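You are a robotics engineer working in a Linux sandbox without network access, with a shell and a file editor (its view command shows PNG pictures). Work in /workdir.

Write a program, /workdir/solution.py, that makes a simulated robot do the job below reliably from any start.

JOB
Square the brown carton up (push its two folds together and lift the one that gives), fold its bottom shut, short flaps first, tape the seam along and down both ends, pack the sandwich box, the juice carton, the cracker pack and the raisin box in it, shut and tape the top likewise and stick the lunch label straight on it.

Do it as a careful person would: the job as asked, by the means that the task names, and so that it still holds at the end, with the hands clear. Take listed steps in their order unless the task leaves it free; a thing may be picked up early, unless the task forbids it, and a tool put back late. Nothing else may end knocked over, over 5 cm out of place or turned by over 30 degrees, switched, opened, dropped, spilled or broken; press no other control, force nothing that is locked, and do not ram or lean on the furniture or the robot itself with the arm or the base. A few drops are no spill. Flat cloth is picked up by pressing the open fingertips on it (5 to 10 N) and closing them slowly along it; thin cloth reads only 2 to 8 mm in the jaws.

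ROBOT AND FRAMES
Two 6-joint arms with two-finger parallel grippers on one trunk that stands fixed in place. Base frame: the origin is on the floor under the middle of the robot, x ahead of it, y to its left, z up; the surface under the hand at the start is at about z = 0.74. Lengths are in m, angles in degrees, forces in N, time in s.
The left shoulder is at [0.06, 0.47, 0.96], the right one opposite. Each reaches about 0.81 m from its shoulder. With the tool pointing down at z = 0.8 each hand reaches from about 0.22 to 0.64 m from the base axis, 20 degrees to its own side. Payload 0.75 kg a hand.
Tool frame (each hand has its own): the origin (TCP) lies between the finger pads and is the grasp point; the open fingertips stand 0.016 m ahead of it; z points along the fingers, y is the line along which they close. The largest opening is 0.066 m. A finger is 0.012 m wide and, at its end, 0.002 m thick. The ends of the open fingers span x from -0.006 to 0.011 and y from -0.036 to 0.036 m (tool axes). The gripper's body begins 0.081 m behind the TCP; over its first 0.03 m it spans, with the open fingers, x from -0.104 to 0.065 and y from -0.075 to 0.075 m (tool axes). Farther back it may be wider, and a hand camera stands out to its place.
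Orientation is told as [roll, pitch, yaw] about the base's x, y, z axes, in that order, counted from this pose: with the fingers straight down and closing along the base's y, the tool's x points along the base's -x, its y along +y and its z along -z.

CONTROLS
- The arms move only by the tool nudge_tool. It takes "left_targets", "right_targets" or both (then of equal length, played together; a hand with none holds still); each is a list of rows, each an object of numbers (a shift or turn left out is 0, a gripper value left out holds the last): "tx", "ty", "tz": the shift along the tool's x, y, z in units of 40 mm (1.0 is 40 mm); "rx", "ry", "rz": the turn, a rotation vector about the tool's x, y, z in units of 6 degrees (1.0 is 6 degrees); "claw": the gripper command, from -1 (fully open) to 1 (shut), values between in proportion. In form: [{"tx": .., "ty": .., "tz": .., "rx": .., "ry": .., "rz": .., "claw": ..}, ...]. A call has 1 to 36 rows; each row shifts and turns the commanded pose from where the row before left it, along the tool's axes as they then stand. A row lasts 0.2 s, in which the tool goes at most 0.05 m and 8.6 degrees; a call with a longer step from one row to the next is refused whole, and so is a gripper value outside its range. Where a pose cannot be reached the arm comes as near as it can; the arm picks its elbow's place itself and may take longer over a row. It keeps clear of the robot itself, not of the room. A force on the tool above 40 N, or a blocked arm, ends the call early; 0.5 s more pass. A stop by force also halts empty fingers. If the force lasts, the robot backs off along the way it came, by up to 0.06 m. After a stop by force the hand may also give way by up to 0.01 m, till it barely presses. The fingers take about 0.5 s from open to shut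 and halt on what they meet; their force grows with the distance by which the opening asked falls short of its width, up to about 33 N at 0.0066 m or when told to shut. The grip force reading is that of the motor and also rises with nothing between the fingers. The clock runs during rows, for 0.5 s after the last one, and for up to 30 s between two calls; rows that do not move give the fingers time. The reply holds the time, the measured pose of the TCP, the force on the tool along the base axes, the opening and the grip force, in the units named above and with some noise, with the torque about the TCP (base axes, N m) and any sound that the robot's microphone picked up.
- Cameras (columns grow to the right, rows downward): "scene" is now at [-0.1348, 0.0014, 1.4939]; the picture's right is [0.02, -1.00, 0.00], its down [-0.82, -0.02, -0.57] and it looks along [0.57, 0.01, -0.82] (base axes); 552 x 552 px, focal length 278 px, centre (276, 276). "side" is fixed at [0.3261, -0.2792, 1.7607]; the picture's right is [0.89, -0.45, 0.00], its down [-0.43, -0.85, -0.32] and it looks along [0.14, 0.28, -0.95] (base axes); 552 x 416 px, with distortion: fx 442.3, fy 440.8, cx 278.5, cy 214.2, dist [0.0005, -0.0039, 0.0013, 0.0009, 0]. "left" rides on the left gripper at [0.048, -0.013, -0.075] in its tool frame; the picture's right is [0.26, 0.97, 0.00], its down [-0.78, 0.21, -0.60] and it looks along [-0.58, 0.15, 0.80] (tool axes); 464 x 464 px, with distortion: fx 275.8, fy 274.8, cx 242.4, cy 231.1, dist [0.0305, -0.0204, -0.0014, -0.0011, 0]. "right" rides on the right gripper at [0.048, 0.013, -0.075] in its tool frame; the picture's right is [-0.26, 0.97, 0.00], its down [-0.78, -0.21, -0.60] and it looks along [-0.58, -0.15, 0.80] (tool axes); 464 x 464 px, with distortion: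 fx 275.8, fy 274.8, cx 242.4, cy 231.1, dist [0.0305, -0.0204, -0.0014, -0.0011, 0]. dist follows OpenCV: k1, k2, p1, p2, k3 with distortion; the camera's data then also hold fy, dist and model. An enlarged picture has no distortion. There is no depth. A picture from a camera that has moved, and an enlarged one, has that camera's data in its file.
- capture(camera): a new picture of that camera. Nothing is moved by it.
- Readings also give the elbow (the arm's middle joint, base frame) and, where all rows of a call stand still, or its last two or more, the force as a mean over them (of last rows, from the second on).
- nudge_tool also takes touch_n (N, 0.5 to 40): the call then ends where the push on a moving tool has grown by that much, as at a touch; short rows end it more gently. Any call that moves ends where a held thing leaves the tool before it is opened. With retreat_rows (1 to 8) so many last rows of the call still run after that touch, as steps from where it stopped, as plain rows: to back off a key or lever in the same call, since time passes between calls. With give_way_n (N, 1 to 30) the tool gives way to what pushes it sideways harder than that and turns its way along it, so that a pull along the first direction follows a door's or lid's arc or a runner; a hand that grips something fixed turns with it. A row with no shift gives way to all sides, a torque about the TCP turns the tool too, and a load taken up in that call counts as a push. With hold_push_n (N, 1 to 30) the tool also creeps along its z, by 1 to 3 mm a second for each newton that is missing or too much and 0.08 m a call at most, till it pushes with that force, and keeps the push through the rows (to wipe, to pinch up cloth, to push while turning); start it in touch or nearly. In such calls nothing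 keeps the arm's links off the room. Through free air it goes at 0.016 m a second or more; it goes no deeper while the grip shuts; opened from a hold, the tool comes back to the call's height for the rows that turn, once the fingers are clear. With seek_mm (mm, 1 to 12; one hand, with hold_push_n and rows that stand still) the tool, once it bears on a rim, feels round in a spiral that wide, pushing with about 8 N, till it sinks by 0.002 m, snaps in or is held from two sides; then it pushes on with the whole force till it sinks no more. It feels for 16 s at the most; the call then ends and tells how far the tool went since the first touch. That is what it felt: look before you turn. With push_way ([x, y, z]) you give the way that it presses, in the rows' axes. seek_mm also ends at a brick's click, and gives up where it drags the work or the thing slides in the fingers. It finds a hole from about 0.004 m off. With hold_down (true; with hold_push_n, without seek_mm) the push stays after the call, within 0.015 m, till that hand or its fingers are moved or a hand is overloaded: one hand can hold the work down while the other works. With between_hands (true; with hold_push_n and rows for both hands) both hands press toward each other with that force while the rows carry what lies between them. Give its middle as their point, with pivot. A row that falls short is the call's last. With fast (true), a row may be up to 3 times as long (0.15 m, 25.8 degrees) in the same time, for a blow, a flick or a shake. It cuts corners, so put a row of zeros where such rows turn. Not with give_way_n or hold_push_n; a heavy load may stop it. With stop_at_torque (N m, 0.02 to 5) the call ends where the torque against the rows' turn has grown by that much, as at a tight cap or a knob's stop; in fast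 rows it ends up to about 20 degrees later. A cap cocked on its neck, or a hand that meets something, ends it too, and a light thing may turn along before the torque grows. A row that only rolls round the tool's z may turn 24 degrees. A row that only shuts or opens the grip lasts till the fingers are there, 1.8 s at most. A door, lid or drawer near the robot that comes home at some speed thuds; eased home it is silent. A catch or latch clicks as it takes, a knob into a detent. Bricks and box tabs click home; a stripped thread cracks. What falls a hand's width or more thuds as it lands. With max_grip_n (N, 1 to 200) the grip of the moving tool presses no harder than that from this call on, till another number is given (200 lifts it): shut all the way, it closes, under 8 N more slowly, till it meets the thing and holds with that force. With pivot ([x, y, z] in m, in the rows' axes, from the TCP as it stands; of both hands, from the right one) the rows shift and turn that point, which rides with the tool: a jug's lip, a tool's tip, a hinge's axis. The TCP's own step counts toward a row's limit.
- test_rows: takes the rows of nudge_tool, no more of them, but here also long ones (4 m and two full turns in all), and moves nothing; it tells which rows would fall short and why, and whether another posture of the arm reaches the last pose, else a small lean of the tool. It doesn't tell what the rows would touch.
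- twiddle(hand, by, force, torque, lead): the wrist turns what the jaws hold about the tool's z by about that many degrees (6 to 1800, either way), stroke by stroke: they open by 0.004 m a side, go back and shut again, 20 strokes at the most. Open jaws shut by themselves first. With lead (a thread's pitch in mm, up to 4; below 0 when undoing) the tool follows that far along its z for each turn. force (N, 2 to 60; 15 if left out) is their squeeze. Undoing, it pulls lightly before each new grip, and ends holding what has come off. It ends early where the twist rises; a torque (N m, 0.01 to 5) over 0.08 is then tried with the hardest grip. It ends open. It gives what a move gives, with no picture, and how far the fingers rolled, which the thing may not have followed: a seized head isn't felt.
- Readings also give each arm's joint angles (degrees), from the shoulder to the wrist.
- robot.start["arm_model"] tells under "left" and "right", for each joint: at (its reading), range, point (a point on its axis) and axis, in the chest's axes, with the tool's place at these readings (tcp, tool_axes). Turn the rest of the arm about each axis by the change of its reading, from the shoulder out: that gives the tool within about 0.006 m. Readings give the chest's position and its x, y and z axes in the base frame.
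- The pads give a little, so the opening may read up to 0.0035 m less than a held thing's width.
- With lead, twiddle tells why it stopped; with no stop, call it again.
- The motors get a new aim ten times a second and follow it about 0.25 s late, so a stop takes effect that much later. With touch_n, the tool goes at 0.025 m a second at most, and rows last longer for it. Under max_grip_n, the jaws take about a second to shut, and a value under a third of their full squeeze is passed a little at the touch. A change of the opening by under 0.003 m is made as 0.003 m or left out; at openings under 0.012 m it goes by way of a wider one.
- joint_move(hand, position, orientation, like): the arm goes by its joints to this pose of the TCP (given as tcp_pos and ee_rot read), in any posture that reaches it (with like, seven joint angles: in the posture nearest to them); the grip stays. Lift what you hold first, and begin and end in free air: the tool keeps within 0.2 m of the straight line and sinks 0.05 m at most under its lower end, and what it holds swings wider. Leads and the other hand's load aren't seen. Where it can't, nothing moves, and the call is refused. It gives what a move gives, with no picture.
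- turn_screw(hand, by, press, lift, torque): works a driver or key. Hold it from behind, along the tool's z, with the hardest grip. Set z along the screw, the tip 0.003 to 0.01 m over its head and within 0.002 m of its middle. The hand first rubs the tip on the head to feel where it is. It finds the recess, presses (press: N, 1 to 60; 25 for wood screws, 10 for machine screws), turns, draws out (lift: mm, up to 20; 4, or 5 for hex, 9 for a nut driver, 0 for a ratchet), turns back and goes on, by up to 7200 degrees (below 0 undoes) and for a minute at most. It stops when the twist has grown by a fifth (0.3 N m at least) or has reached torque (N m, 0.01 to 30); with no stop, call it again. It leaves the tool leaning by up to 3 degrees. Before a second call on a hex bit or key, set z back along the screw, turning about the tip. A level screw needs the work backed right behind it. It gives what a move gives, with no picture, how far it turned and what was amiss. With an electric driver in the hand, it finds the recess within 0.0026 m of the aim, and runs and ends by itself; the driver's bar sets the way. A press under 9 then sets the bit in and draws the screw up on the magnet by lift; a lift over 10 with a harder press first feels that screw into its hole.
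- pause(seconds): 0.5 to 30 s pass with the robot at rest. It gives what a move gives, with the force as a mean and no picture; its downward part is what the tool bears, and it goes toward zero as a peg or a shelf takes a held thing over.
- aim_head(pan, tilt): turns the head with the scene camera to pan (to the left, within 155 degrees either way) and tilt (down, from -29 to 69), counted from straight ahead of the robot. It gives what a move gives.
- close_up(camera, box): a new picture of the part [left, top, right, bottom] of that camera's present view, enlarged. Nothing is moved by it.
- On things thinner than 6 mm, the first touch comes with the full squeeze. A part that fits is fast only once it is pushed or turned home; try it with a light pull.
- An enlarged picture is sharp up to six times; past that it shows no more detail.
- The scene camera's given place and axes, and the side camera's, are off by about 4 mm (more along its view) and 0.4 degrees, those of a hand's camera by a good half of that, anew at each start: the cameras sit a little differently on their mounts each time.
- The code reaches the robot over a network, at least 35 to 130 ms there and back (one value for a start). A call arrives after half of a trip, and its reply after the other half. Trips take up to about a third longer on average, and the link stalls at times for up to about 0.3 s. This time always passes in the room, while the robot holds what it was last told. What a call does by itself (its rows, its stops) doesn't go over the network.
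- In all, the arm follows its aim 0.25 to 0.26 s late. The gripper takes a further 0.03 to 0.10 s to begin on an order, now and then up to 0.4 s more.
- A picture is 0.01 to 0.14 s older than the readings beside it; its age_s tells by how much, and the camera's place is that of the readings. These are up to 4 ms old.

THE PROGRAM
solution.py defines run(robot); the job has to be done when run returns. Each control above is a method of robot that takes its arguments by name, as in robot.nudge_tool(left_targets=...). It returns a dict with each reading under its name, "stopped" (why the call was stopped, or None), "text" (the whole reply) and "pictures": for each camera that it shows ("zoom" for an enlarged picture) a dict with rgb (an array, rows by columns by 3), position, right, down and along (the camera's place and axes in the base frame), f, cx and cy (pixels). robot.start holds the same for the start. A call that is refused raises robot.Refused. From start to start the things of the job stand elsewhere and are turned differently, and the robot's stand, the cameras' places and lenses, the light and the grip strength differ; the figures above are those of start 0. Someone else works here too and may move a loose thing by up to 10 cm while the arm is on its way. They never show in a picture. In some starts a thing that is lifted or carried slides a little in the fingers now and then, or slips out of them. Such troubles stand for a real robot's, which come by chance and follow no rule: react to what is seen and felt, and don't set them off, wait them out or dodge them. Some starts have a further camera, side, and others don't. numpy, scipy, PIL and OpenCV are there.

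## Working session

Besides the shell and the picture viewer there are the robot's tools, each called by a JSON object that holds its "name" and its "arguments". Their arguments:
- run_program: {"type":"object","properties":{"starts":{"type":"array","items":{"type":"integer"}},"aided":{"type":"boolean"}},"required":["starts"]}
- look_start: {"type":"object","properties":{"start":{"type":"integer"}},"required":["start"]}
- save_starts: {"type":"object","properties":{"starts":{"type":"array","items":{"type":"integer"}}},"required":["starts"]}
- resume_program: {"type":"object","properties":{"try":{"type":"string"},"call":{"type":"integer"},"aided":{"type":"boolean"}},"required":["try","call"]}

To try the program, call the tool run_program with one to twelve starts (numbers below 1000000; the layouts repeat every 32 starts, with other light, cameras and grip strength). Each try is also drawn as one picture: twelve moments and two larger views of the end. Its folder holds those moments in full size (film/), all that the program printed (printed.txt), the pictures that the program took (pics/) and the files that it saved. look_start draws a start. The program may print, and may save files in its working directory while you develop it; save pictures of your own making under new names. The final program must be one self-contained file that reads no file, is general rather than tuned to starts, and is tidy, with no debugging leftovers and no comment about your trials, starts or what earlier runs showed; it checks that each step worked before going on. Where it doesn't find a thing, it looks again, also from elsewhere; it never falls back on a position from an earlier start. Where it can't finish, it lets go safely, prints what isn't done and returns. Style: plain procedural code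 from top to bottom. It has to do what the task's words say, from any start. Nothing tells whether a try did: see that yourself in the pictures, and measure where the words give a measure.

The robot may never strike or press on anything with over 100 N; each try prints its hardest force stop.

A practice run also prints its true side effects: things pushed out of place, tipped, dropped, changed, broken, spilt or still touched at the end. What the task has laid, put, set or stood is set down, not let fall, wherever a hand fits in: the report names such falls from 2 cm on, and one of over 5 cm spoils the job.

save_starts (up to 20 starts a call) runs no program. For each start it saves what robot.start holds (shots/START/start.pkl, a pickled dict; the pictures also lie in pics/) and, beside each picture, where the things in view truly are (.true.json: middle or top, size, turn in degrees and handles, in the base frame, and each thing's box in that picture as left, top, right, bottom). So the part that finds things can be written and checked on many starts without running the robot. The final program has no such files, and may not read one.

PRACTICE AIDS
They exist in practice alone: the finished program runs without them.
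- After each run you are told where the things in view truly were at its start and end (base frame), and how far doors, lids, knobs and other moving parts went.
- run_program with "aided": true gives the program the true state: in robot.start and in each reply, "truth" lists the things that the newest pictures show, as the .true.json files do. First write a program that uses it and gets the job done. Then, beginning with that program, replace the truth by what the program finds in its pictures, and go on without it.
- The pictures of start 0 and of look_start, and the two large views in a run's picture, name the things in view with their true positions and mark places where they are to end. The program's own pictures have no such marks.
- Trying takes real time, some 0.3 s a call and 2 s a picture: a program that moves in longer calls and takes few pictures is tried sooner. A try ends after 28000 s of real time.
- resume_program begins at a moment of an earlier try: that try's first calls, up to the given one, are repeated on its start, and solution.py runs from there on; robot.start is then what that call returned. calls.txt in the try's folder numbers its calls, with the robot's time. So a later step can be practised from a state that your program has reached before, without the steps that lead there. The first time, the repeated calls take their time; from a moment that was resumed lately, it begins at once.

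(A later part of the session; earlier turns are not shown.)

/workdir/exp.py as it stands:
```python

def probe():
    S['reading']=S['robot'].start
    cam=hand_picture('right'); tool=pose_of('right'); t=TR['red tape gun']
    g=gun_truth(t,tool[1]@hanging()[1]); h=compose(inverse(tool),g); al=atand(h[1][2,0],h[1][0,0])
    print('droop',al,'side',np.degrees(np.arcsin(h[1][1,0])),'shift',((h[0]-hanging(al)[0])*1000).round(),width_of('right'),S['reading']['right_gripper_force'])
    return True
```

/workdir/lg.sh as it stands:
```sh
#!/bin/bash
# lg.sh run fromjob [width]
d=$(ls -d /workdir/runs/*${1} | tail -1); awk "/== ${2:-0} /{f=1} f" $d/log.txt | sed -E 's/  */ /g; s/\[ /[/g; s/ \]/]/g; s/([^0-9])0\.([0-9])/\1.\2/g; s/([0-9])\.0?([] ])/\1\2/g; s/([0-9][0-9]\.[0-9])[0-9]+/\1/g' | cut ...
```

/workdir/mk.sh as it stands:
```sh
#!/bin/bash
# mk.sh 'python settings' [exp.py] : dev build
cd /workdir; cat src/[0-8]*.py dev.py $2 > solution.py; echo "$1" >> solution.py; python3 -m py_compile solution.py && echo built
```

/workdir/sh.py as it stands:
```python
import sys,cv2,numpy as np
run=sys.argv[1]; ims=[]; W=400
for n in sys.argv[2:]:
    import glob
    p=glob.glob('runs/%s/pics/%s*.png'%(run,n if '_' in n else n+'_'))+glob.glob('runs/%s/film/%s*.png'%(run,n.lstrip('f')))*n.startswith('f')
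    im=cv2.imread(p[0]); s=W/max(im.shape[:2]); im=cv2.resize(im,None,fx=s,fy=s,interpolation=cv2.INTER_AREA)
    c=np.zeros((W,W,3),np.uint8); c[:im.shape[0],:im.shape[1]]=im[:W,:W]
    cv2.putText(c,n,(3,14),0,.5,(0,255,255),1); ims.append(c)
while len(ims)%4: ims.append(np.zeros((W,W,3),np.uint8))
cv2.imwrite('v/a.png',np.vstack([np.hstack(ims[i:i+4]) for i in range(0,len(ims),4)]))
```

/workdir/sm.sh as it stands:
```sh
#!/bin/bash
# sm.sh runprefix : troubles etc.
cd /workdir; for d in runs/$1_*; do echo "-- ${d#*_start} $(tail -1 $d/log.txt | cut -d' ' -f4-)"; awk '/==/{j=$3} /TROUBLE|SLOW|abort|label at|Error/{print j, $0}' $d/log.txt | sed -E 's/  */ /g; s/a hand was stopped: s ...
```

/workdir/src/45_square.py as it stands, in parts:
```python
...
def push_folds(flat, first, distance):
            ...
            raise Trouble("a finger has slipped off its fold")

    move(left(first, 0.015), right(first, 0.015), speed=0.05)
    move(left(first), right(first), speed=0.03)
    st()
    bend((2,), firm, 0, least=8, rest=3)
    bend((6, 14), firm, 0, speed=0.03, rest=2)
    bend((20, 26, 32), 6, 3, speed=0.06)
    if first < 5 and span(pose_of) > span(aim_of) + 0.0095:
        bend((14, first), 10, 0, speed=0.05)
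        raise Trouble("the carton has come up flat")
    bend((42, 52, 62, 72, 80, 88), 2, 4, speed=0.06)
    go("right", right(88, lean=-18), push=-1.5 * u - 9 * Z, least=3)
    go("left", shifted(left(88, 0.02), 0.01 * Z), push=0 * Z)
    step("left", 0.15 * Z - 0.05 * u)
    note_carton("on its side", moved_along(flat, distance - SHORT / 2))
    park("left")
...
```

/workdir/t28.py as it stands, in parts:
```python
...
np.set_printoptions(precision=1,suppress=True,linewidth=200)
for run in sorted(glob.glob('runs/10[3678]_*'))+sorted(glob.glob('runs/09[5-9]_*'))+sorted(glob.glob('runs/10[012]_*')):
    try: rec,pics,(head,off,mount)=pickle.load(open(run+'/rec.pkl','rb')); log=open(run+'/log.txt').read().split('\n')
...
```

{"name": "run_program", "arguments": {"starts": [165,135,136,137,138,139], "aided": true}}

```text
start 165: the program ran to its end; ended at 1054 s after 526 calls; force stops 0; side effects: none; picture: runs/110_start165/film.png
truly, at the start (base frame, m): brown carton middle [0.331, -0.054, 0.742], turned -115.0 degrees; sandwich box middle [0.475, 0.236, 0.764], turned -90.0 degrees; brown carton inside top [0.291, -0.035, 0.819], turned -115.0 degrees; juice carton middle [0.397, 0.237, 0.763], turned -90.0 degrees; cracker pack middle [0.324, 0.237, 0.758], turned -90.0 degrees; raisin box middle [0.254, 0.238, 0.755], turned -90.0 degrees; lunch label middle [0.438, -0.364, 0.815], turned -97.0 degrees; lunch tray middle [0.367, 0.237, 0.745], turned -90.0 degrees; brown carton back wall middle [0.267, -0.19, 0.751], turned to 178.0 degrees (shut 90.0, open 0.0); brown carton back top flap middle [0.347, -0.228, 0.751], turned to 0.0 degrees (shut 90.0, open 0.0); brown carton left wall middle [0.344, -0.027, 0.749], turned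 to 2.0 degrees (shut 90.0, open 0.0); brown carton front top flap middle [0.411, -0.092, 0.742], turned to 0.0 degrees (shut 90.0, open 0.0); brown carton left top flap middle [0.421, -0.063, 0.749], turned to 0.0 degrees (shut 90.0, open 0.0); brown carton back bottom flap middle [0.187, -0.152, 0.751], turned to 0.0 degrees (shut 90.0, open 0.0); brown carton left bottom flap middle [0.267, 0.009, 0.749], turned to 0.0 degrees (shut 90.0, open 0.0); brown carton front bottom flap middle [0.251, -0.016, 0.742], turned to 0.0 degrees (shut 90.0, open 0.0)
truly, at the end (base frame, m): brown carton middle [0.38, -0.007, 0.792], turned -28.0 degrees; sandwich box middle [0.289, -0.045, 0.767], turned -118.0 degrees; brown carton inside top [0.345, -0.075, 0.748], turned -28.0 degrees; juice carton middle [0.402, -0.097, 0.766], turned -116.0 degrees; cracker pack middle [0.352, -0.064, 0.757], turned -118.0 degrees; raisin box middle [0.357, -0.053, 0.782], turned 62.0 degrees; lunch label middle [0.341, -0.093, 0.845], turned -118.0 degrees; red tape gun middle [0.292, -0.424, 0.769], turned -93.0 degrees; label feeder middle [0.463, -0.367, 0.777], turned -97.0 degrees; brown carton back wall middle [0.314, -0.146, 0.792], turned to 92.4 degrees (shut 90.0, open 0.0); brown carton back top flap middle [0.332, -0.112, 0.843], turned to 90.2 degrees (shut 90.0, open 0.0); lunch tray middle [0.367, 0.237, 0.745], turned -90.0 degrees; brown carton right top flap middle [0.408, -0.109, 0.839], turned to 89.9 degrees (shut 90.0, open 0.0); brown carton left top flap middle [0.287, -0.043, 0.839], turned to 89.9 degrees (shut 90.0, open 0.0)
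truly, parts that move: brown carton back wall turns from 90 (shut) to 0 (open) degrees: 178 at the start, 45 to 178 on the way, 92.4 at the end; brown carton back top flap turns from 90 (shut) to 0 (open) degrees: 0 at the start, -2 to 90.3 on the way, 90.2 at the end; brown carton left wall turns from 90 (shut) to 0 (open) degrees: 2 at the start, 2 to 135 on the way, 87.6 at the end; brown carton front top flap turns from 90 (shut) to 0 (open) degrees: 0 at the start, 0 to 90.3 on the way, 90.2 at the end; brown carton left top flap turns from 90 (shut) to 0 (open) degrees: 0 at the start, 0 to 120.6 on the way, 89.9 at the end; brown carton back bottom flap turns from 90 (shut) to 0 (open) degrees: 0 at the start, -1.5 to 90.4 on the way, 90 at the end; brown carton left bottom flap turns from 90 (shut) to 0 (open) degrees: 0 at the start, 0 to 133.9 on the way, 89.7 at the end; brown carton front bottom flap turns from 90 (shut) to 0 (open) degrees: 0 at the start, -1.8 to 90.3 on the way, 90 at the end
The carton is packed, taped and labelled.

start 135: the program ran to its end; ended at 1047 s after 540 calls; force stops 0; side effects: none; picture: runs/110_start135/film.png
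truly, at the start (base frame, m): brown carton middle [0.394, -0.022, 0.742], turned -67.0 degrees; sandwich box middle [0.474, 0.171, 0.764], turned -177.0 degrees; brown carton inside top [0.353, -0.039, 0.818], turned -67.0 degrees; juice carton middle [0.47, 0.248, 0.763], turned -177.0 degrees; cracker pack middle [0.466, 0.321, 0.758], turned -177.0 degrees; raisin box middle [0.463, 0.391, 0.755], turned -177.0 degrees; lunch label middle [0.47, -0.383, 0.815], turned -74.0 degrees; lunch tray middle [0.469, 0.278, 0.745], turned -177.0 degrees; brown carton front bottom flap middle [0.312, -0.057, 0.742], turned to 0.0 degrees (shut 90.0, open 0.0); brown carton left bottom flap middle [0.304, -0.027, 0.748], turned to 0.0 degrees (shut 90.0, open 0.0); brown carton back bottom flap middle [0.371, -0.195, 0.751], turned to 0.0 degrees (shut 90.0, open 0.0); brown carton left wall middle [0.382, 0.006, 0.748], turned to 2.0 degrees (shut 90.0, open 0.0); brown carton back wall middle [0.453, -0.16, 0.751], turned to 178.0 degrees (shut 90.0, open 0.0); brown carton left top flap middle [0.461, 0.039, 0.748], turned to 0.0 degrees (shut 90.0, open 0.0); brown carton front top flap middle [0.476, 0.013, 0.742], turned to 0.0 degrees (shut 90.0, open 0.0); brown carton back top flap middle [0.534, -0.125, 0.751], turned to 0.0 degrees (shut 90.0, open 0.0)
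truly, at the end (base frame, m): brown carton middle [0.383, 0.023, 0.792], turned -26.0 degrees; sandwich box middle [0.296, -0.01, 0.767], turned -120.0 degrees; brown carton inside top [0.35, -0.046, 0.748], turned -26.0 degrees; juice carton middle [0.41, -0.067, 0.766], turned -116.0 degrees; cracker pack middle [0.359, -0.034, 0.757], turned -117.0 degrees; raisin box middle [0.367, -0.015, 0.782], turned -115.0 degrees; lunch label middle [0.349, -0.07, 0.845], turned -116.0 degrees; red tape gun middle [0.292, -0.439, 0.769], turned -91.0 degrees; label feeder middle [0.495, -0.376, 0.777], turned -74.0 degrees; brown carton back wall middle [0.322, -0.118, 0.792], turned to 92.6 degrees (shut 90.0, open 0.0); brown carton back top flap middle [0.339, -0.084, 0.843], turned to 90.2 degrees (shut 90.0, open 0.0); lunch tray middle [0.469, 0.278, 0.745], turned -177.0 degrees
truly, parts that move: brown carton front bottom flap turns from 90 (shut) to 0 (open) degrees: 0 at the start, -2.1 to 90.3 on the way, 90 at the end; brown carton left bottom flap turns from 90 (shut) to 0 (open) degrees: 0 at the start, 0 to 134.8 on the way, 89.7 at the end; brown carton back bottom flap turns from 90 (shut) to 0 (open) degrees: 0 at the start, 0 to 90.4 on the way, 90 at the end; brown carton left wall turns from 90 (shut) to 0 (open) degrees: 2 at the start, 2 to 135 on the way, 87.4 at the end; brown carton back wall turns from 90 (shut) to 0 (open) degrees: 178 at the start, 45 to 178 on the way, 92.6 at the end; brown carton left top flap turns from 90 (shut) to 0 (open) degrees: 0 at the start, 0 to 124.5 on the way, 89.9 at the end; brown carton front top flap turns from 90 (shut) to 0 (open) degrees: 0 at the start, 0 to 90.3 on the way, 90.2 at the end; brown carton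 back top flap turns from 90 (shut) to 0 (open) degrees: 0 at the start, -2.1 to 90.3 on the way, 90.2 at the end
Starting the step anew, since a move was cut short (stopped in row 3 (left hand): the held thing left the tool).
The carton is packed, taped and labelled.

start 136: the program ran to its end; ended at 1040 s after 519 calls; force stops 0; side effects: none; picture: runs/110_start136/film.png
truly, at the start (base frame, m): brown carton middle [0.461, 0.026, 0.742], turned -108.0 degrees; sandwich box middle [0.569, 0.283, 0.764], turned -89.0 degrees; brown carton inside top [0.419, 0.039, 0.818], turned -108.0 degrees; juice carton middle [0.491, 0.281, 0.763], turned -89.0 degrees; cracker pack middle [0.418, 0.279, 0.758], turned -89.0 degrees; raisin box middle [0.348, 0.277, 0.755], turned -89.0 degrees; lunch label middle [0.522, -0.372, 0.815], turned -72.0 degrees; brown carton back bottom flap middle [0.331, -0.09, 0.751], turned to 0.0 degrees (shut 90.0, open 0.0); brown carton back wall middle [0.416, -0.117, 0.751], turned to 178.0 degrees (shut 90.0, open 0.0); brown carton front bottom flap middle [0.377, 0.053, 0.742], turned to 0.0 degrees (shut 90.0, open 0.0); brown carton left bottom flap middle [0.39, 0.08, 0.748], turned to 0.0 degrees (shut 90.0, open 0.0); brown carton left wall middle [0.471, 0.054, 0.748], turned to 2.0 degrees (shut 90.0, open 0.0); brown carton back top flap middle [0.501, -0.144, 0.751], turned to 0.0 degrees (shut 90.0, open 0.0); brown carton front top flap middle [0.546, -0.001, 0.742], turned to 0.0 degrees (shut 90.0, open 0.0); brown carton left top flap middle [0.552, 0.029, 0.748], turned to 0.0 degrees (shut 90.0, open 0.0); lunch tray middle [0.461, 0.28, 0.745], turned -89.0 degrees
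truly, at the end (base frame, m): brown carton middle [0.398, 0.024, 0.792], turned -29.0 degrees; sandwich box middle [0.303, -0.011, 0.767], turned 60.0 degrees; brown carton inside top [0.36, -0.043, 0.748], turned -29.0 degrees; juice carton middle [0.415, -0.067, 0.766], turned 60.0 degrees; cracker pack middle [0.367, -0.033, 0.757], turned -119.0 degrees; raisin box middle [0.377, -0.016, 0.782], turned 60.0 degrees; lunch label middle [0.353, -0.058, 0.845], turned -119.0 degrees; red tape gun middle [0.354, -0.4, 0.769], turned -83.0 degrees; brown carton back wall middle [0.327, -0.113, 0.792], turned to 92.2 degrees (shut 90.0, open 0.0); lunch tray middle [0.461, 0.28, 0.745], turned -89.0 degrees; brown carton back top flap middle [0.346, -0.079, 0.843], turned to 90.2 degrees (shut 90.0, open 0.0)
truly, parts that move: brown carton back bottom flap turns from 90 (shut) to 0 (open) degrees: 0 at the start, -0.7 to 90.4 on the way, 90 at the end; brown carton back wall turns from 90 (shut) to 0 (open) degrees: 178 at the start, 45 to 178 on the way, 92.2 at the end; brown carton front bottom flap turns from 90 (shut) to 0 (open) degrees: 0 at the start, -1.3 to 90.3 on the way, 90 at the end; brown carton left bottom flap turns from 90 (shut) to 0 (open) degrees: 0 at the start, 0 to 134.7 on the way, 89.7 at the end; brown carton left wall turns from 90 (shut) to 0 (open) degrees: 2 at the start, 2 to 135 on the way, 87.8 at the end; brown carton back top flap turns from 90 (shut) to 0 (open) degrees: 0 at the start, -1.4 to 90.3 on the way, 90.2 at the end; brown carton front top flap turns from 90 (shut) to 0 (open) degrees: 0 at the start, -1.1 to 90.3 on the way, 90.2 at the end; brown carton left top flap turns from 90 (shut) to 0 (open) degrees: 0 at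 the start, 0 to 122.1 on the way, 89.9 at the end
The carton is packed, taped and labelled.

start 137: the program ran to its end; ended at 1014 s after 518 calls; force stops 0; side effects: none; picture: runs/110_start137/film.png
truly, at the start (base frame, m): brown carton middle [0.429, -0.022, 0.742], turned -103.0 degrees; sandwich box middle [0.486, 0.204, 0.764], turned 170.0 degrees; brown carton inside top [0.386, -0.012, 0.819], turned -103.0 degrees; juice carton middle [0.499, 0.281, 0.763], turned 170.0 degrees; cracker pack middle [0.511, 0.353, 0.758], turned 170.0 degrees; raisin box middle [0.523, 0.422, 0.755], turned 170.0 degrees; lunch label middle [0.54, -0.328, 0.815], turned -90.0 degrees; brown carton back bottom flap middle [0.308, -0.147, 0.751], turned to 0.0 degrees (shut 90.0, open 0.0); brown carton back wall middle [0.395, -0.168, 0.751], turned to 178.0 degrees (shut 90.0, open 0.0); brown carton front bottom flap middle [0.343, -0.002, 0.742], turned to 0.0 degrees (shut 90.0, open 0.0); brown carton left bottom flap middle [0.353, 0.027, 0.749], turned to 0.0 degrees (shut 90.0, open 0.0); brown carton left wall middle [0.436, 0.007, 0.749], turned to 2.0 degrees (shut 90.0, open 0.0); brown carton back top flap middle [0.481, -0.188, 0.751], turned to 0.0 degrees (shut 90.0, open 0.0); brown carton front top flap middle [0.516, -0.043, 0.742], turned to 0.0 degrees (shut 90.0, open 0.0); brown carton left top flap middle [0.519, -0.012, 0.749], turned to 0.0 degrees (shut 90.0, open 0.0); lunch tray middle [0.504, 0.311, 0.745], turned 170.0 degrees
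truly, at the end (base frame, m): brown carton middle [0.38, -0.009, 0.792], turned -29.0 degrees; sandwich box middle [0.287, -0.042, 0.767], turned 61.0 degrees; juice carton middle [0.398, -0.106, 0.766], turned -120.0 degrees; cracker pack middle [0.348, -0.071, 0.757], turned -119.0 degrees; raisin box middle [0.359, -0.051, 0.782], turned -119.0 degrees; lunch label middle [0.337, -0.097, 0.845], turned -120.0 degrees; red tape gun middle [0.393, -0.401, 0.769], turned -91.0 degrees; brown carton back wall middle [0.31, -0.146, 0.792], turned to 92.4 degrees (shut 90.0, open 0.0); brown carton back top flap middle [0.329, -0.113, 0.843], turned to 90.2 degrees (shut 90.0, open 0.0); brown carton right top flap middle [0.404, -0.112, 0.839], turned to 89.9 degrees (shut 90.0, open 0.0); brown carton left top flap middle [0.286, -0.043, 0.839], turned to 89.9 degrees (shut 90.0, open 0.0)
truly, parts that move: brown carton back bottom flap turns from 90 (shut) to 0 (open) degrees: 0 at the start, 0 to 90.4 on the way, 90 at the end; brown carton back wall turns from 90 (shut) to 0 (open) degrees: 178 at the start, 45 to 178 on the way, 92.4 at the end; brown carton front bottom flap turns from 90 (shut) to 0 (open) degrees: 0 at the start, -1.3 to 90.3 on the way, 90 at the end; brown carton left bottom flap turns from 90 (shut) to 0 (open) degrees: 0 at the start, 0 to 132.8 on the way, 89.7 at the end; brown carton left wall turns from 90 (shut) to 0 (open) degrees: 2 at the start, 2 to 135 on the way, 87.6 at the end; brown carton back top flap turns from 90 (shut) to 0 (open) degrees: 0 at the start, -1.4 to 90.3 on the way, 90.2 at the end; brown carton front top flap turns from 90 (shut) to 0 (open) degrees: 0 at the start, -0.2 to 90.3 on the way, 90.2 at the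 end; brown carton left top flap turns from 90 (shut) to 0 (open) degrees: 0 at the start, 0 to 123.3 on the way, 89.9 at the end
The carton is packed, taped and labelled.

start 138: the program ran to its end; ended at 1110 s after 553 calls; force stops 0; side effects: none; picture: runs/110_start138/film.png
truly, at the start (base frame, m): brown carton middle [0.498, -0.055, 0.742], turned -73.0 degrees; sandwich box middle [0.569, 0.379, 0.764], turned 2.0 degrees; brown carton inside top [0.456, -0.068, 0.818], turned -73.0 degrees; juice carton middle [0.572, 0.301, 0.763], turned 2.0 degrees; cracker pack middle [0.574, 0.228, 0.758], turned 2.0 degrees; raisin box middle [0.576, 0.158, 0.755], turned 2.0 degrees; lunch label middle [0.612, -0.365, 0.815], turned -85.0 degrees; brown carton back bottom flap middle [0.458, -0.225, 0.751], turned to 0.0 degrees (shut 90.0, open 0.0); brown carton front bottom flap middle [0.413, -0.082, 0.742], turned to 0.0 degrees (shut 90.0, open 0.0); brown carton left bottom flap middle [0.408, -0.052, 0.748], turned to 0.0 degrees (shut 90.0, open 0.0); brown carton back wall middle [0.542, -0.199, 0.751], turned to 178.0 degrees (shut 90.0, open 0.0); brown carton left wall middle [0.489, -0.027, 0.748], turned to 2.0 degrees (shut 90.0, open 0.0); brown carton back top flap middle [0.627, -0.172, 0.751], turned to 0.0 degrees (shut 90.0, open 0.0); brown carton left top flap middle [0.571, -0.002, 0.748], turned to 0.0 degrees (shut 90.0, open 0.0); brown carton front top flap middle [0.583, -0.029, 0.742], turned to 0.0 degrees (shut 90.0, open 0.0); lunch tray middle [0.573, 0.271, 0.745], turned 2.0 degrees
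truly, at the end (base frame, m): brown carton middle [0.441, 0.01, 0.792], turned -33.0 degrees; sandwich box middle [0.346, -0.022, 0.767], turned 58.0 degrees; brown carton inside top [0.4, -0.054, 0.748], turned -33.0 degrees; juice carton middle [0.452, -0.092, 0.766], turned 55.0 degrees; cracker pack middle [0.403, -0.054, 0.757], turned 56.0 degrees; raisin box middle [0.412, -0.031, 0.782], turned 55.0 degrees; lunch label middle [0.387, -0.072, 0.845], turned -122.0 degrees; red tape gun middle [0.428, -0.447, 0.769], turned -88.0 degrees; brown carton back wall middle [0.364, -0.122, 0.792], turned to 92.5 degrees (shut 90.0, open 0.0); brown carton back top flap middle [0.384, -0.09, 0.843], turned to 90.0 degrees (shut 90.0, open 0.0)
truly, parts that move: brown carton back bottom flap turns from 90 (shut) to 0 (open) degrees: 0 at the start, -1.5 to 90.4 on the way, 90 at the end; brown carton front bottom flap turns from 90 (shut) to 0 (open) degrees: 0 at the start, -2 to 90.3 on the way, 90 at the end; brown carton left bottom flap turns from 90 (shut) to 0 (open) degrees: 0 at the start, 0 to 135.9 on the way, 89.7 at the end; brown carton back wall turns from 90 (shut) to 0 (open) degrees: 178 at the start, 45 to 178 on the way, 92.5 at the end; brown carton left wall turns from 90 (shut) to 0 (open) degrees: 2 at the start, 2 to 135 on the way, 87.5 at the end; brown carton back top flap turns from 90 (shut) to 0 (open) degrees: 0 at the start, -3 to 90.3 on the way, 90 at the end; brown carton left top flap turns from 90 (shut) to 0 (open) degrees: 0 at the start, 0 to 126.3 on the way, 89.9 at the end; brown carton front top flap turns from 90 (shut) to 0 (open) degrees: 0 at the start, -0.1 to 90.3 on the way, 90.2 at the end
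Starting the step anew, since the carton has come up flat.
The carton is packed, taped and labelled.

start 139: the program ran to its end; ended at 1074 s after 549 calls; force stops 0; side effects: none; picture: runs/110_start139/film.png
truly, at the start (base frame, m): sandwich box middle [0.465, 0.264, 0.764], turned -91.0 degrees; brown carton inside top [0.283, 0.04, 0.818], turned -114.0 degrees; juice carton middle [0.387, 0.266, 0.763], turned -91.0 degrees; cracker pack middle [0.314, 0.267, 0.758], turned -91.0 degrees; raisin box middle [0.244, 0.268, 0.755], turned -91.0 degrees; lunch label middle [0.43, -0.331, 0.815], turned -66.0 degrees; lunch tray middle [0.357, 0.266, 0.745], turned -91.0 degrees; brown carton back wall middle [0.262, -0.115, 0.751], turned to 178.0 degrees (shut 90.0, open 0.0); brown carton left wall middle [0.336, 0.049, 0.748], turned to 2.0 degrees (shut 90.0, open 0.0); brown carton back bottom flap middle [0.181, -0.078, 0.751], turned to 0.0 degrees (shut 90.0, open 0.0); brown carton front bottom flap middle [0.243, 0.059, 0.742], turned to 0.0 degrees (shut 90.0, open 0.0); brown carton left bottom flap middle [0.259, 0.084, 0.748], turned to 0.0 degrees (shut 90.0, open 0.0); brown carton back top flap middle [0.343, -0.151, 0.751], turned to 0.0 degrees (shut 90.0, open 0.0); teal t-shirt middle [0.658, 0.409, 0.788], its own corners (two of the hem, then the upper outer ends) [[0.666, 0.315, 0.748], [0.639, 0.419, 0.746], [0.787, 0.328, 0.756], [0.598, 0.34, 0.745]], the middle of its top edge [0.69, 0.519, 0.749], 12% lying open; brown carton front top flap middle [0.405, -0.015, 0.742], turned to 0.0 degrees (shut 90.0, open 0.0); brown carton left top flap middle [0.414, 0.014, 0.748], turned to 0.0 degrees (shut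 90.0, open 0.0)
truly, at the end (base frame, m): brown carton middle [0.376, -0.006, 0.792], turned -30.0 degrees; sandwich box middle [0.285, -0.036, 0.767], turned -120.0 degrees; brown carton inside top [0.338, -0.073, 0.748], turned -30.0 degrees; juice carton middle [0.396, -0.1, 0.766], turned -120.0 degrees; cracker pack middle [0.345, -0.064, 0.757], turned -120.0 degrees; raisin box middle [0.356, -0.044, 0.782], turned 61.0 degrees; lunch label middle [0.335, -0.093, 0.845], turned -120.0 degrees; red tape gun middle [0.283, -0.427, 0.769], turned -95.0 degrees; lunch tray middle [0.357, 0.266, 0.745], turned -91.0 degrees; label feeder middle [0.454, -0.32, 0.777], turned -66.0 degrees; brown carton back wall middle [0.305, -0.143, 0.792], turned to 92.6 degrees (shut 90.0, open 0.0); brown carton back top flap middle [0.324, -0.109, 0.843], turned to 90.2 degrees (shut 90.0, open 0.0); brown carton right top flap middle [0.4, -0.11, 0.839], turned to 89.9 degrees (shut 90.0, open 0.0); cane basket middle [0.495, -0.578, 0.76], turned -90.0 degrees
truly, parts that move: brown carton back wall turns from 90 (shut) to 0 (open) degrees: 178 at the start, 45 to 178 on the way, 92.6 at the end; brown carton left wall turns from 90 (shut) to 0 (open) degrees: 2 at the start, 2 to 135 on the way, 87.4 at the end; brown carton back bottom flap turns from 90 (shut) to 0 (open) degrees: 0 at the start, 0 to 90.3 on the way, 90 at the end; brown carton front bottom flap turns from 90 (shut) to 0 (open) degrees: 0 at the start, -1.4 to 90.3 on the way, 90 at the end; brown carton left bottom flap turns from 90 (shut) to 0 (open) degrees: 0 at the start, 0 to 131.8 on the way, 89.7 at the end; brown carton back top flap turns from 90 (shut) to 0 (open) degrees: 0 at the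 start, -1.6 to 90.3 on the way, 90.2 at the end; brown carton front top flap turns from 90 (shut) to 0 (open) degrees: 0 at the start, 0 to 90.3 on the way, 90.2 at the end; brown carton left top flap turns from 90 (shut) to 0 (open) degrees: 0 at the start, 0 to 124.1 on the way, 89.9 at the end
The carton is packed, taped and labelled.
```

```bash
cd /workdir; grep -h "span" runs/110_*/log.txt | awk '{printf "%s ", $3} END{print ""}'; ./lg.sh 110_start138 1 170 | sed -n 1,60p | grep -v "hold\|room\|place\|here"; ./sm.sh 110 | cut -c1-160; python3 t28.py 2>/dev/null >/dev/null; sed -i "s/runs\/10\[3678\]_\*/runs\/110_*/; s/+sorted(glob.glob('runs\/09\[5-9\]_\*'))+sorted(glob.glob('runs\/10\[012\]_\*'))//" t28.py; python3 t28.py
```

```text
0 0 4 1 1 0 4 1 -1 0 3 3 -2 0 11 -2 -3 -2 3 -1 1 1 3 5 0 -1 2 0 
[55] == 1 square_up t=104 cpu=4
[56] seen on its side [.523 -.123] [-73 88 0 0 0 0] .000 | m[.52 -.127 .746] y-73 t0 
[63] confirm [0 0 0] 0
[64] l p[.461 .004 .766] d[-.1 2.7 1.2] a.2 F[-.5 1 12.1] w.0661 q[49 53 67 5 36 -19]
[64] r p[.527 -.22 .769] d[-2 -2.7 .6] a.5 F[-7.8 -3.5 10.8] w.0658 q[26 44 80 8 48 -47]
[66] lag [0 2] [-3 4]
[67] lag [0 1] [-1 3]
[71] seen on its side [.485 -.092] [-86 88 0 0 0 0] .000 | m[.484 -.097 .746] y-86 t0 
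[78] confirm [0 0 0] 0
[82] table 2.000 [-13 11.6 13.5]
[86] table 1.700 [-4.4 -1.5 9.9]
[88] l p[.471 .094 .761] d[1.4 .8 1.3] a.3 F[-7.6 6.2 3.2] w.0 q[40 45 84 14 31 29]
[88] r p[.499 -.249 .779] d[1.5 -1 1.5] a.2 F[-6.6 -2.9 3.8] w.0661 q[19 35 99 34 37 -11]
[89] span -2
[90] span 0
[91] span 11
[92] span -2
[92] TROUBLE the carton has come up flat
[101] seen on its side [.489 -.096] [-86 88 0 0 0 0] .000 | m[.487 -.1 .746] y-86 t0 
[108] confirm [-1 0 0] 10
[112] table 2.300 [-10.4 8.6 10.3]
[116] table 1.600 [-8.7 -4.4 13.1]
[118] l p[.473 .09 .761] d[.1 1 1.3] a.2 F[-8.9 6.9 3.1] w.0 q[40 45 83 13 32 30]
[118] r p[.503 -.254 .779] d[1.1 -2.4 1.5] a.3 F[-6.3 -1.7 1.8] w.0661 q[18 36 99 33 37 -11]
[119] span -3
[120] span -2
[121] span 3
[122] span -1
[133] seen on its side [.49 -.138] [-85 -1 0 0 0 0] .010 | m[.487 -.142 .819] y-85 t0 rw=90
[133] == 2 stand_bottom_up t=251 cpu=13
[134] seen on its side [.49 -.138] [-85 -1 0 0 0 0] .010 4783 | m[.487 -.142 .819] y-85 t0 rw=90
[142] confirm [0 0 0] 0
[155] seen bottom up [.428 -.01] [-88 3 2 1 -1 1] .020 8119 | m[.425 -.014 .866] y-89 t90 lw=87 rw=87
[155] == 3 fold_short_flaps bottom up t=304 cpu=16
[156] seen bottom up [.428 -.01] [-88 3 2 1 -1 1] .020 | m[.425 -.014 .866] y-89 t90 lw=87 rw=87
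[159] confirm [0 0 0] 0
[166] seen bottom up [.429 -.011] [-89 2 86 82 -4 1] .000 | m[.424 -.015 .866] y-89 t90 lw=87 rbf=81 rw=87
[166] == 4 turn_for_taping bottom up t=340 cpu=18
[167] seen bottom up [.429 -.011] [-88 2 86 82 -4 1] .000 | m[.424 -.015 .866] y-89 t90 lw=87 rbf=81 rw=87
[170] confirm [0 0 0] 0
[172] flap .002
[177] seen bottom up [.394 -.066] [-30 3 80 82 -2 -1] .000 | m[.391 -.07 .866] y-31 t90 ftf=1 lbf=82 rbf=81
-- 135 t=1046 cpu=48
11 [324] TROUBLE a move was cut short (stopped in row 3 (left hand): the held thing left the tool)
17 [540] label at [ 0.007 -0.022 -1. ] label [ 10. -21. 53.] yaw 0.0 0 [0.845, 0.846] n540
-- 136 t=1040 cpu=49
17 [519] label at [-0. -0.018 2.5 ] label [ 0. -17. 53.] yaw 0.0 0 [0.844, 0.845] n519
-- 137 t=1013 cpu=49
17 [518] label at [ 0.003 -0.02 -2. ] label [ 5. -21. 53.] yaw -1.0 0 [0.845, 0.845] n518
-- 138 t=1109 cpu=60
1 [92] TROUBLE the carton has come up flat
17 [553] label at [-0.003 -0.022 0. ] label [ -1. -21. 53.] yaw 1.0 0 [0.845, 0.845] n553
-- 139 t=1073 cpu=56
17 [549] label at [ 0.004 -0.019 -0. ] label [ 8. -19. 53.] yaw 0.0 0 [0.845, 0.845] n549
-- 165 t=1053 cpu=52
17 [526] label at [ 0.003 -0.016 -1. ] label [ 6. -17. 53.] yaw 0.0 0 [0.844, 0.845] n526
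110:135 363/360 z5,8 F6,-4 | 360/360 z7,9 F21,-20 | 357/357 z7,41 F20,-19 | 349/345 z5,81 F-2,-5 | 258/257 z14,153 F0,-5 ['rw=90']
110:136 364/360 z5,11 F5,-4 | 361/360 z7,12 F19,-16 | 358/358 z8,43 F18,-17 | 350/346 z5,83 F1,-5 | 260/259 z14,156 F1,-8 ['rw=90']
110:137 363/360 z6,8 F5,-4 | 359/360 z7,11 F20,-18 | 357/357 z7,42 F19,-19 | 348/345 z8,82 F-2,-4 | 259/257 z15,154 F0,-6 ['rw=91']
110:138 362/360 z6,11 F6,-3 | 358/360 z6,12 F14,-13 | 357/357 z7,41 F14,-13 | 356/346 z5,81 F-2,-7 | 358/360 z5,12 F14,-9 []
110:138 364/360 z6,11 F7,-2 | 357/360 z6,12 F14,-14 | 355/357 z7,40 F13,-13 | 349/345 z5,81 F-4,-5 | 257/257 z16,154 F-4,-6 ['rw=90']
110:139 363/360 z5,8 F7,-4 | 361/360 z6,9 F20,-20 | 358/357 z7,42 F21,-21 | 349/346 z6,83 F-3,-6 | 262/258 z12,155 F0,-8 ['rw=91']
110:165 362/360 z3,10 F6,-4 | 360/360 z5,13 F20,-19 | 357/358 z6,45 F19,-18 | 348/346 z4,86 F-1,-5 | 259/259 z13,156 F0,-6 ['rw=89']
```

```bash
cd /workdir && sed -i 's/span(aim_of) + 0.0095/span(aim_of) + 0.0085/' src/45_square.py; ls pics v | head -30; grep -l "" runs/00[1-4]*/pics/*zoom*.png | head -20
```

```text
pics:

v:
a.png
b.png
d1.txt
d2.txt
lay.png
m0.png
runs/002_start0/pics/005_zoom.png
runs/002_start0/pics/006_zoom.png
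runs/002_start0/pics/007_zoom.png
runs/002_start0/pics/008_zoom.png
runs/002_start0/pics/009_zoom.png
runs/004_start0/pics/005_zoom.png
runs/004_start0/pics/021_zoom.png
runs/004_start0/pics/024_zoom.png
```

```bash
cd /workdir && python3 sh.py 002_start0 005 006 007 008
```

```text
(no output)
```

View /workdir/v/a.png

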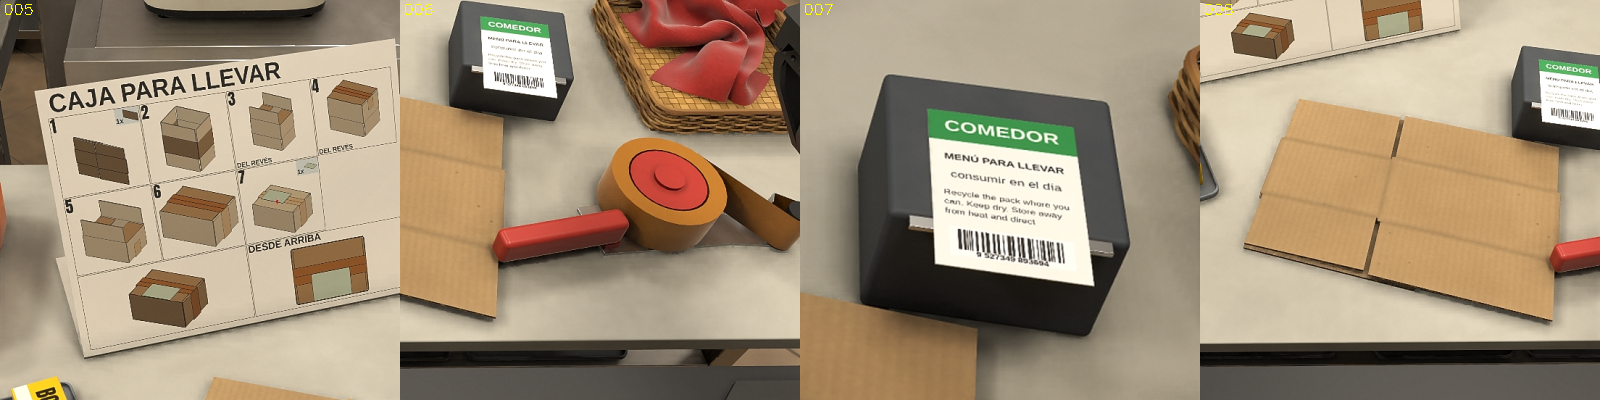

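View /workdir/runs/110_start136/film.png

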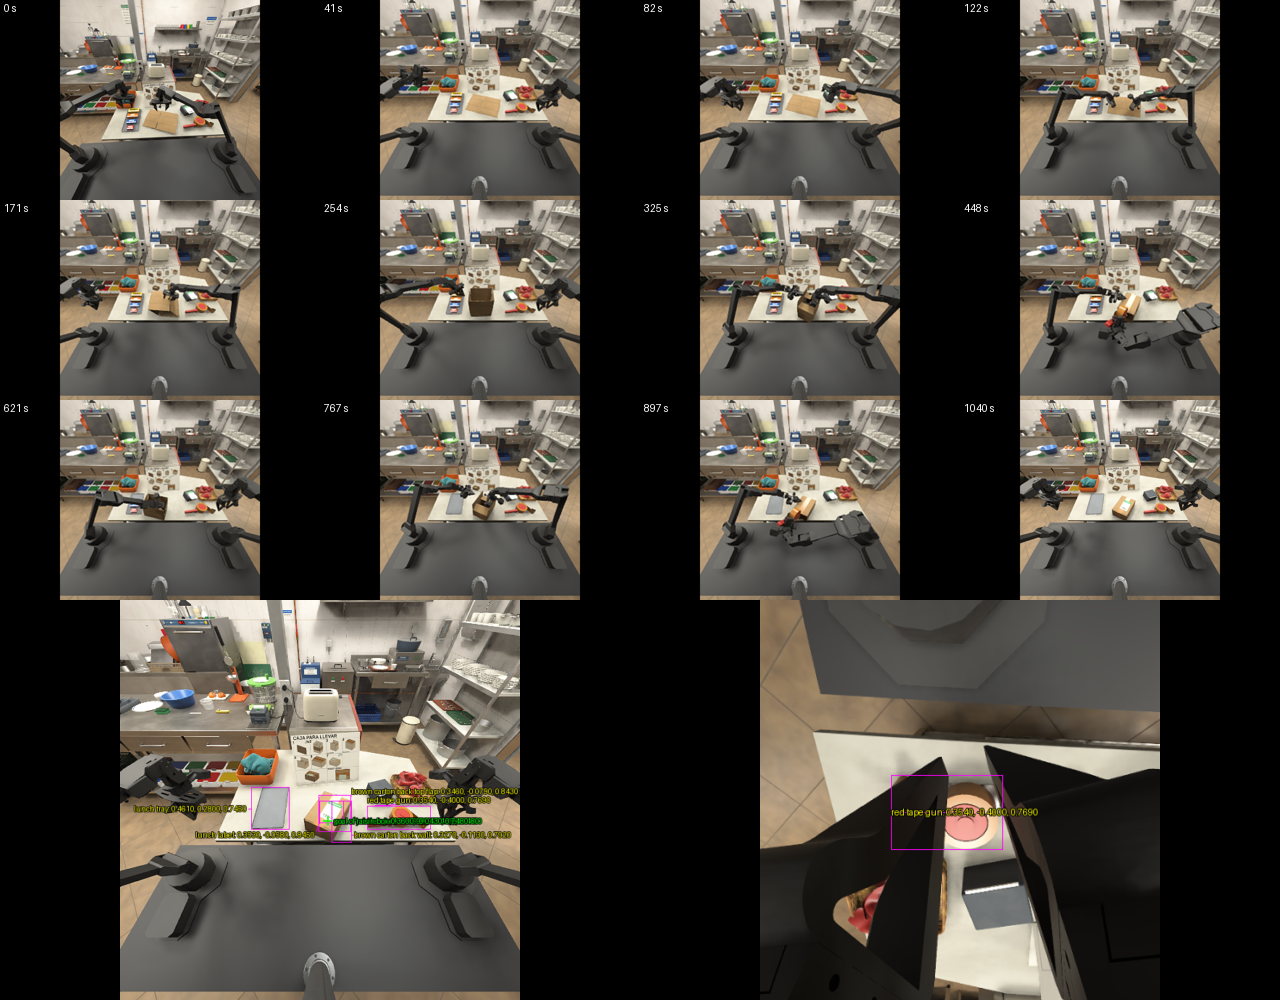

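```bash
cd /workdir && ./mk.sh "WATCH=()" && cp -r src old/src_ctx12b
```

```text
built
```

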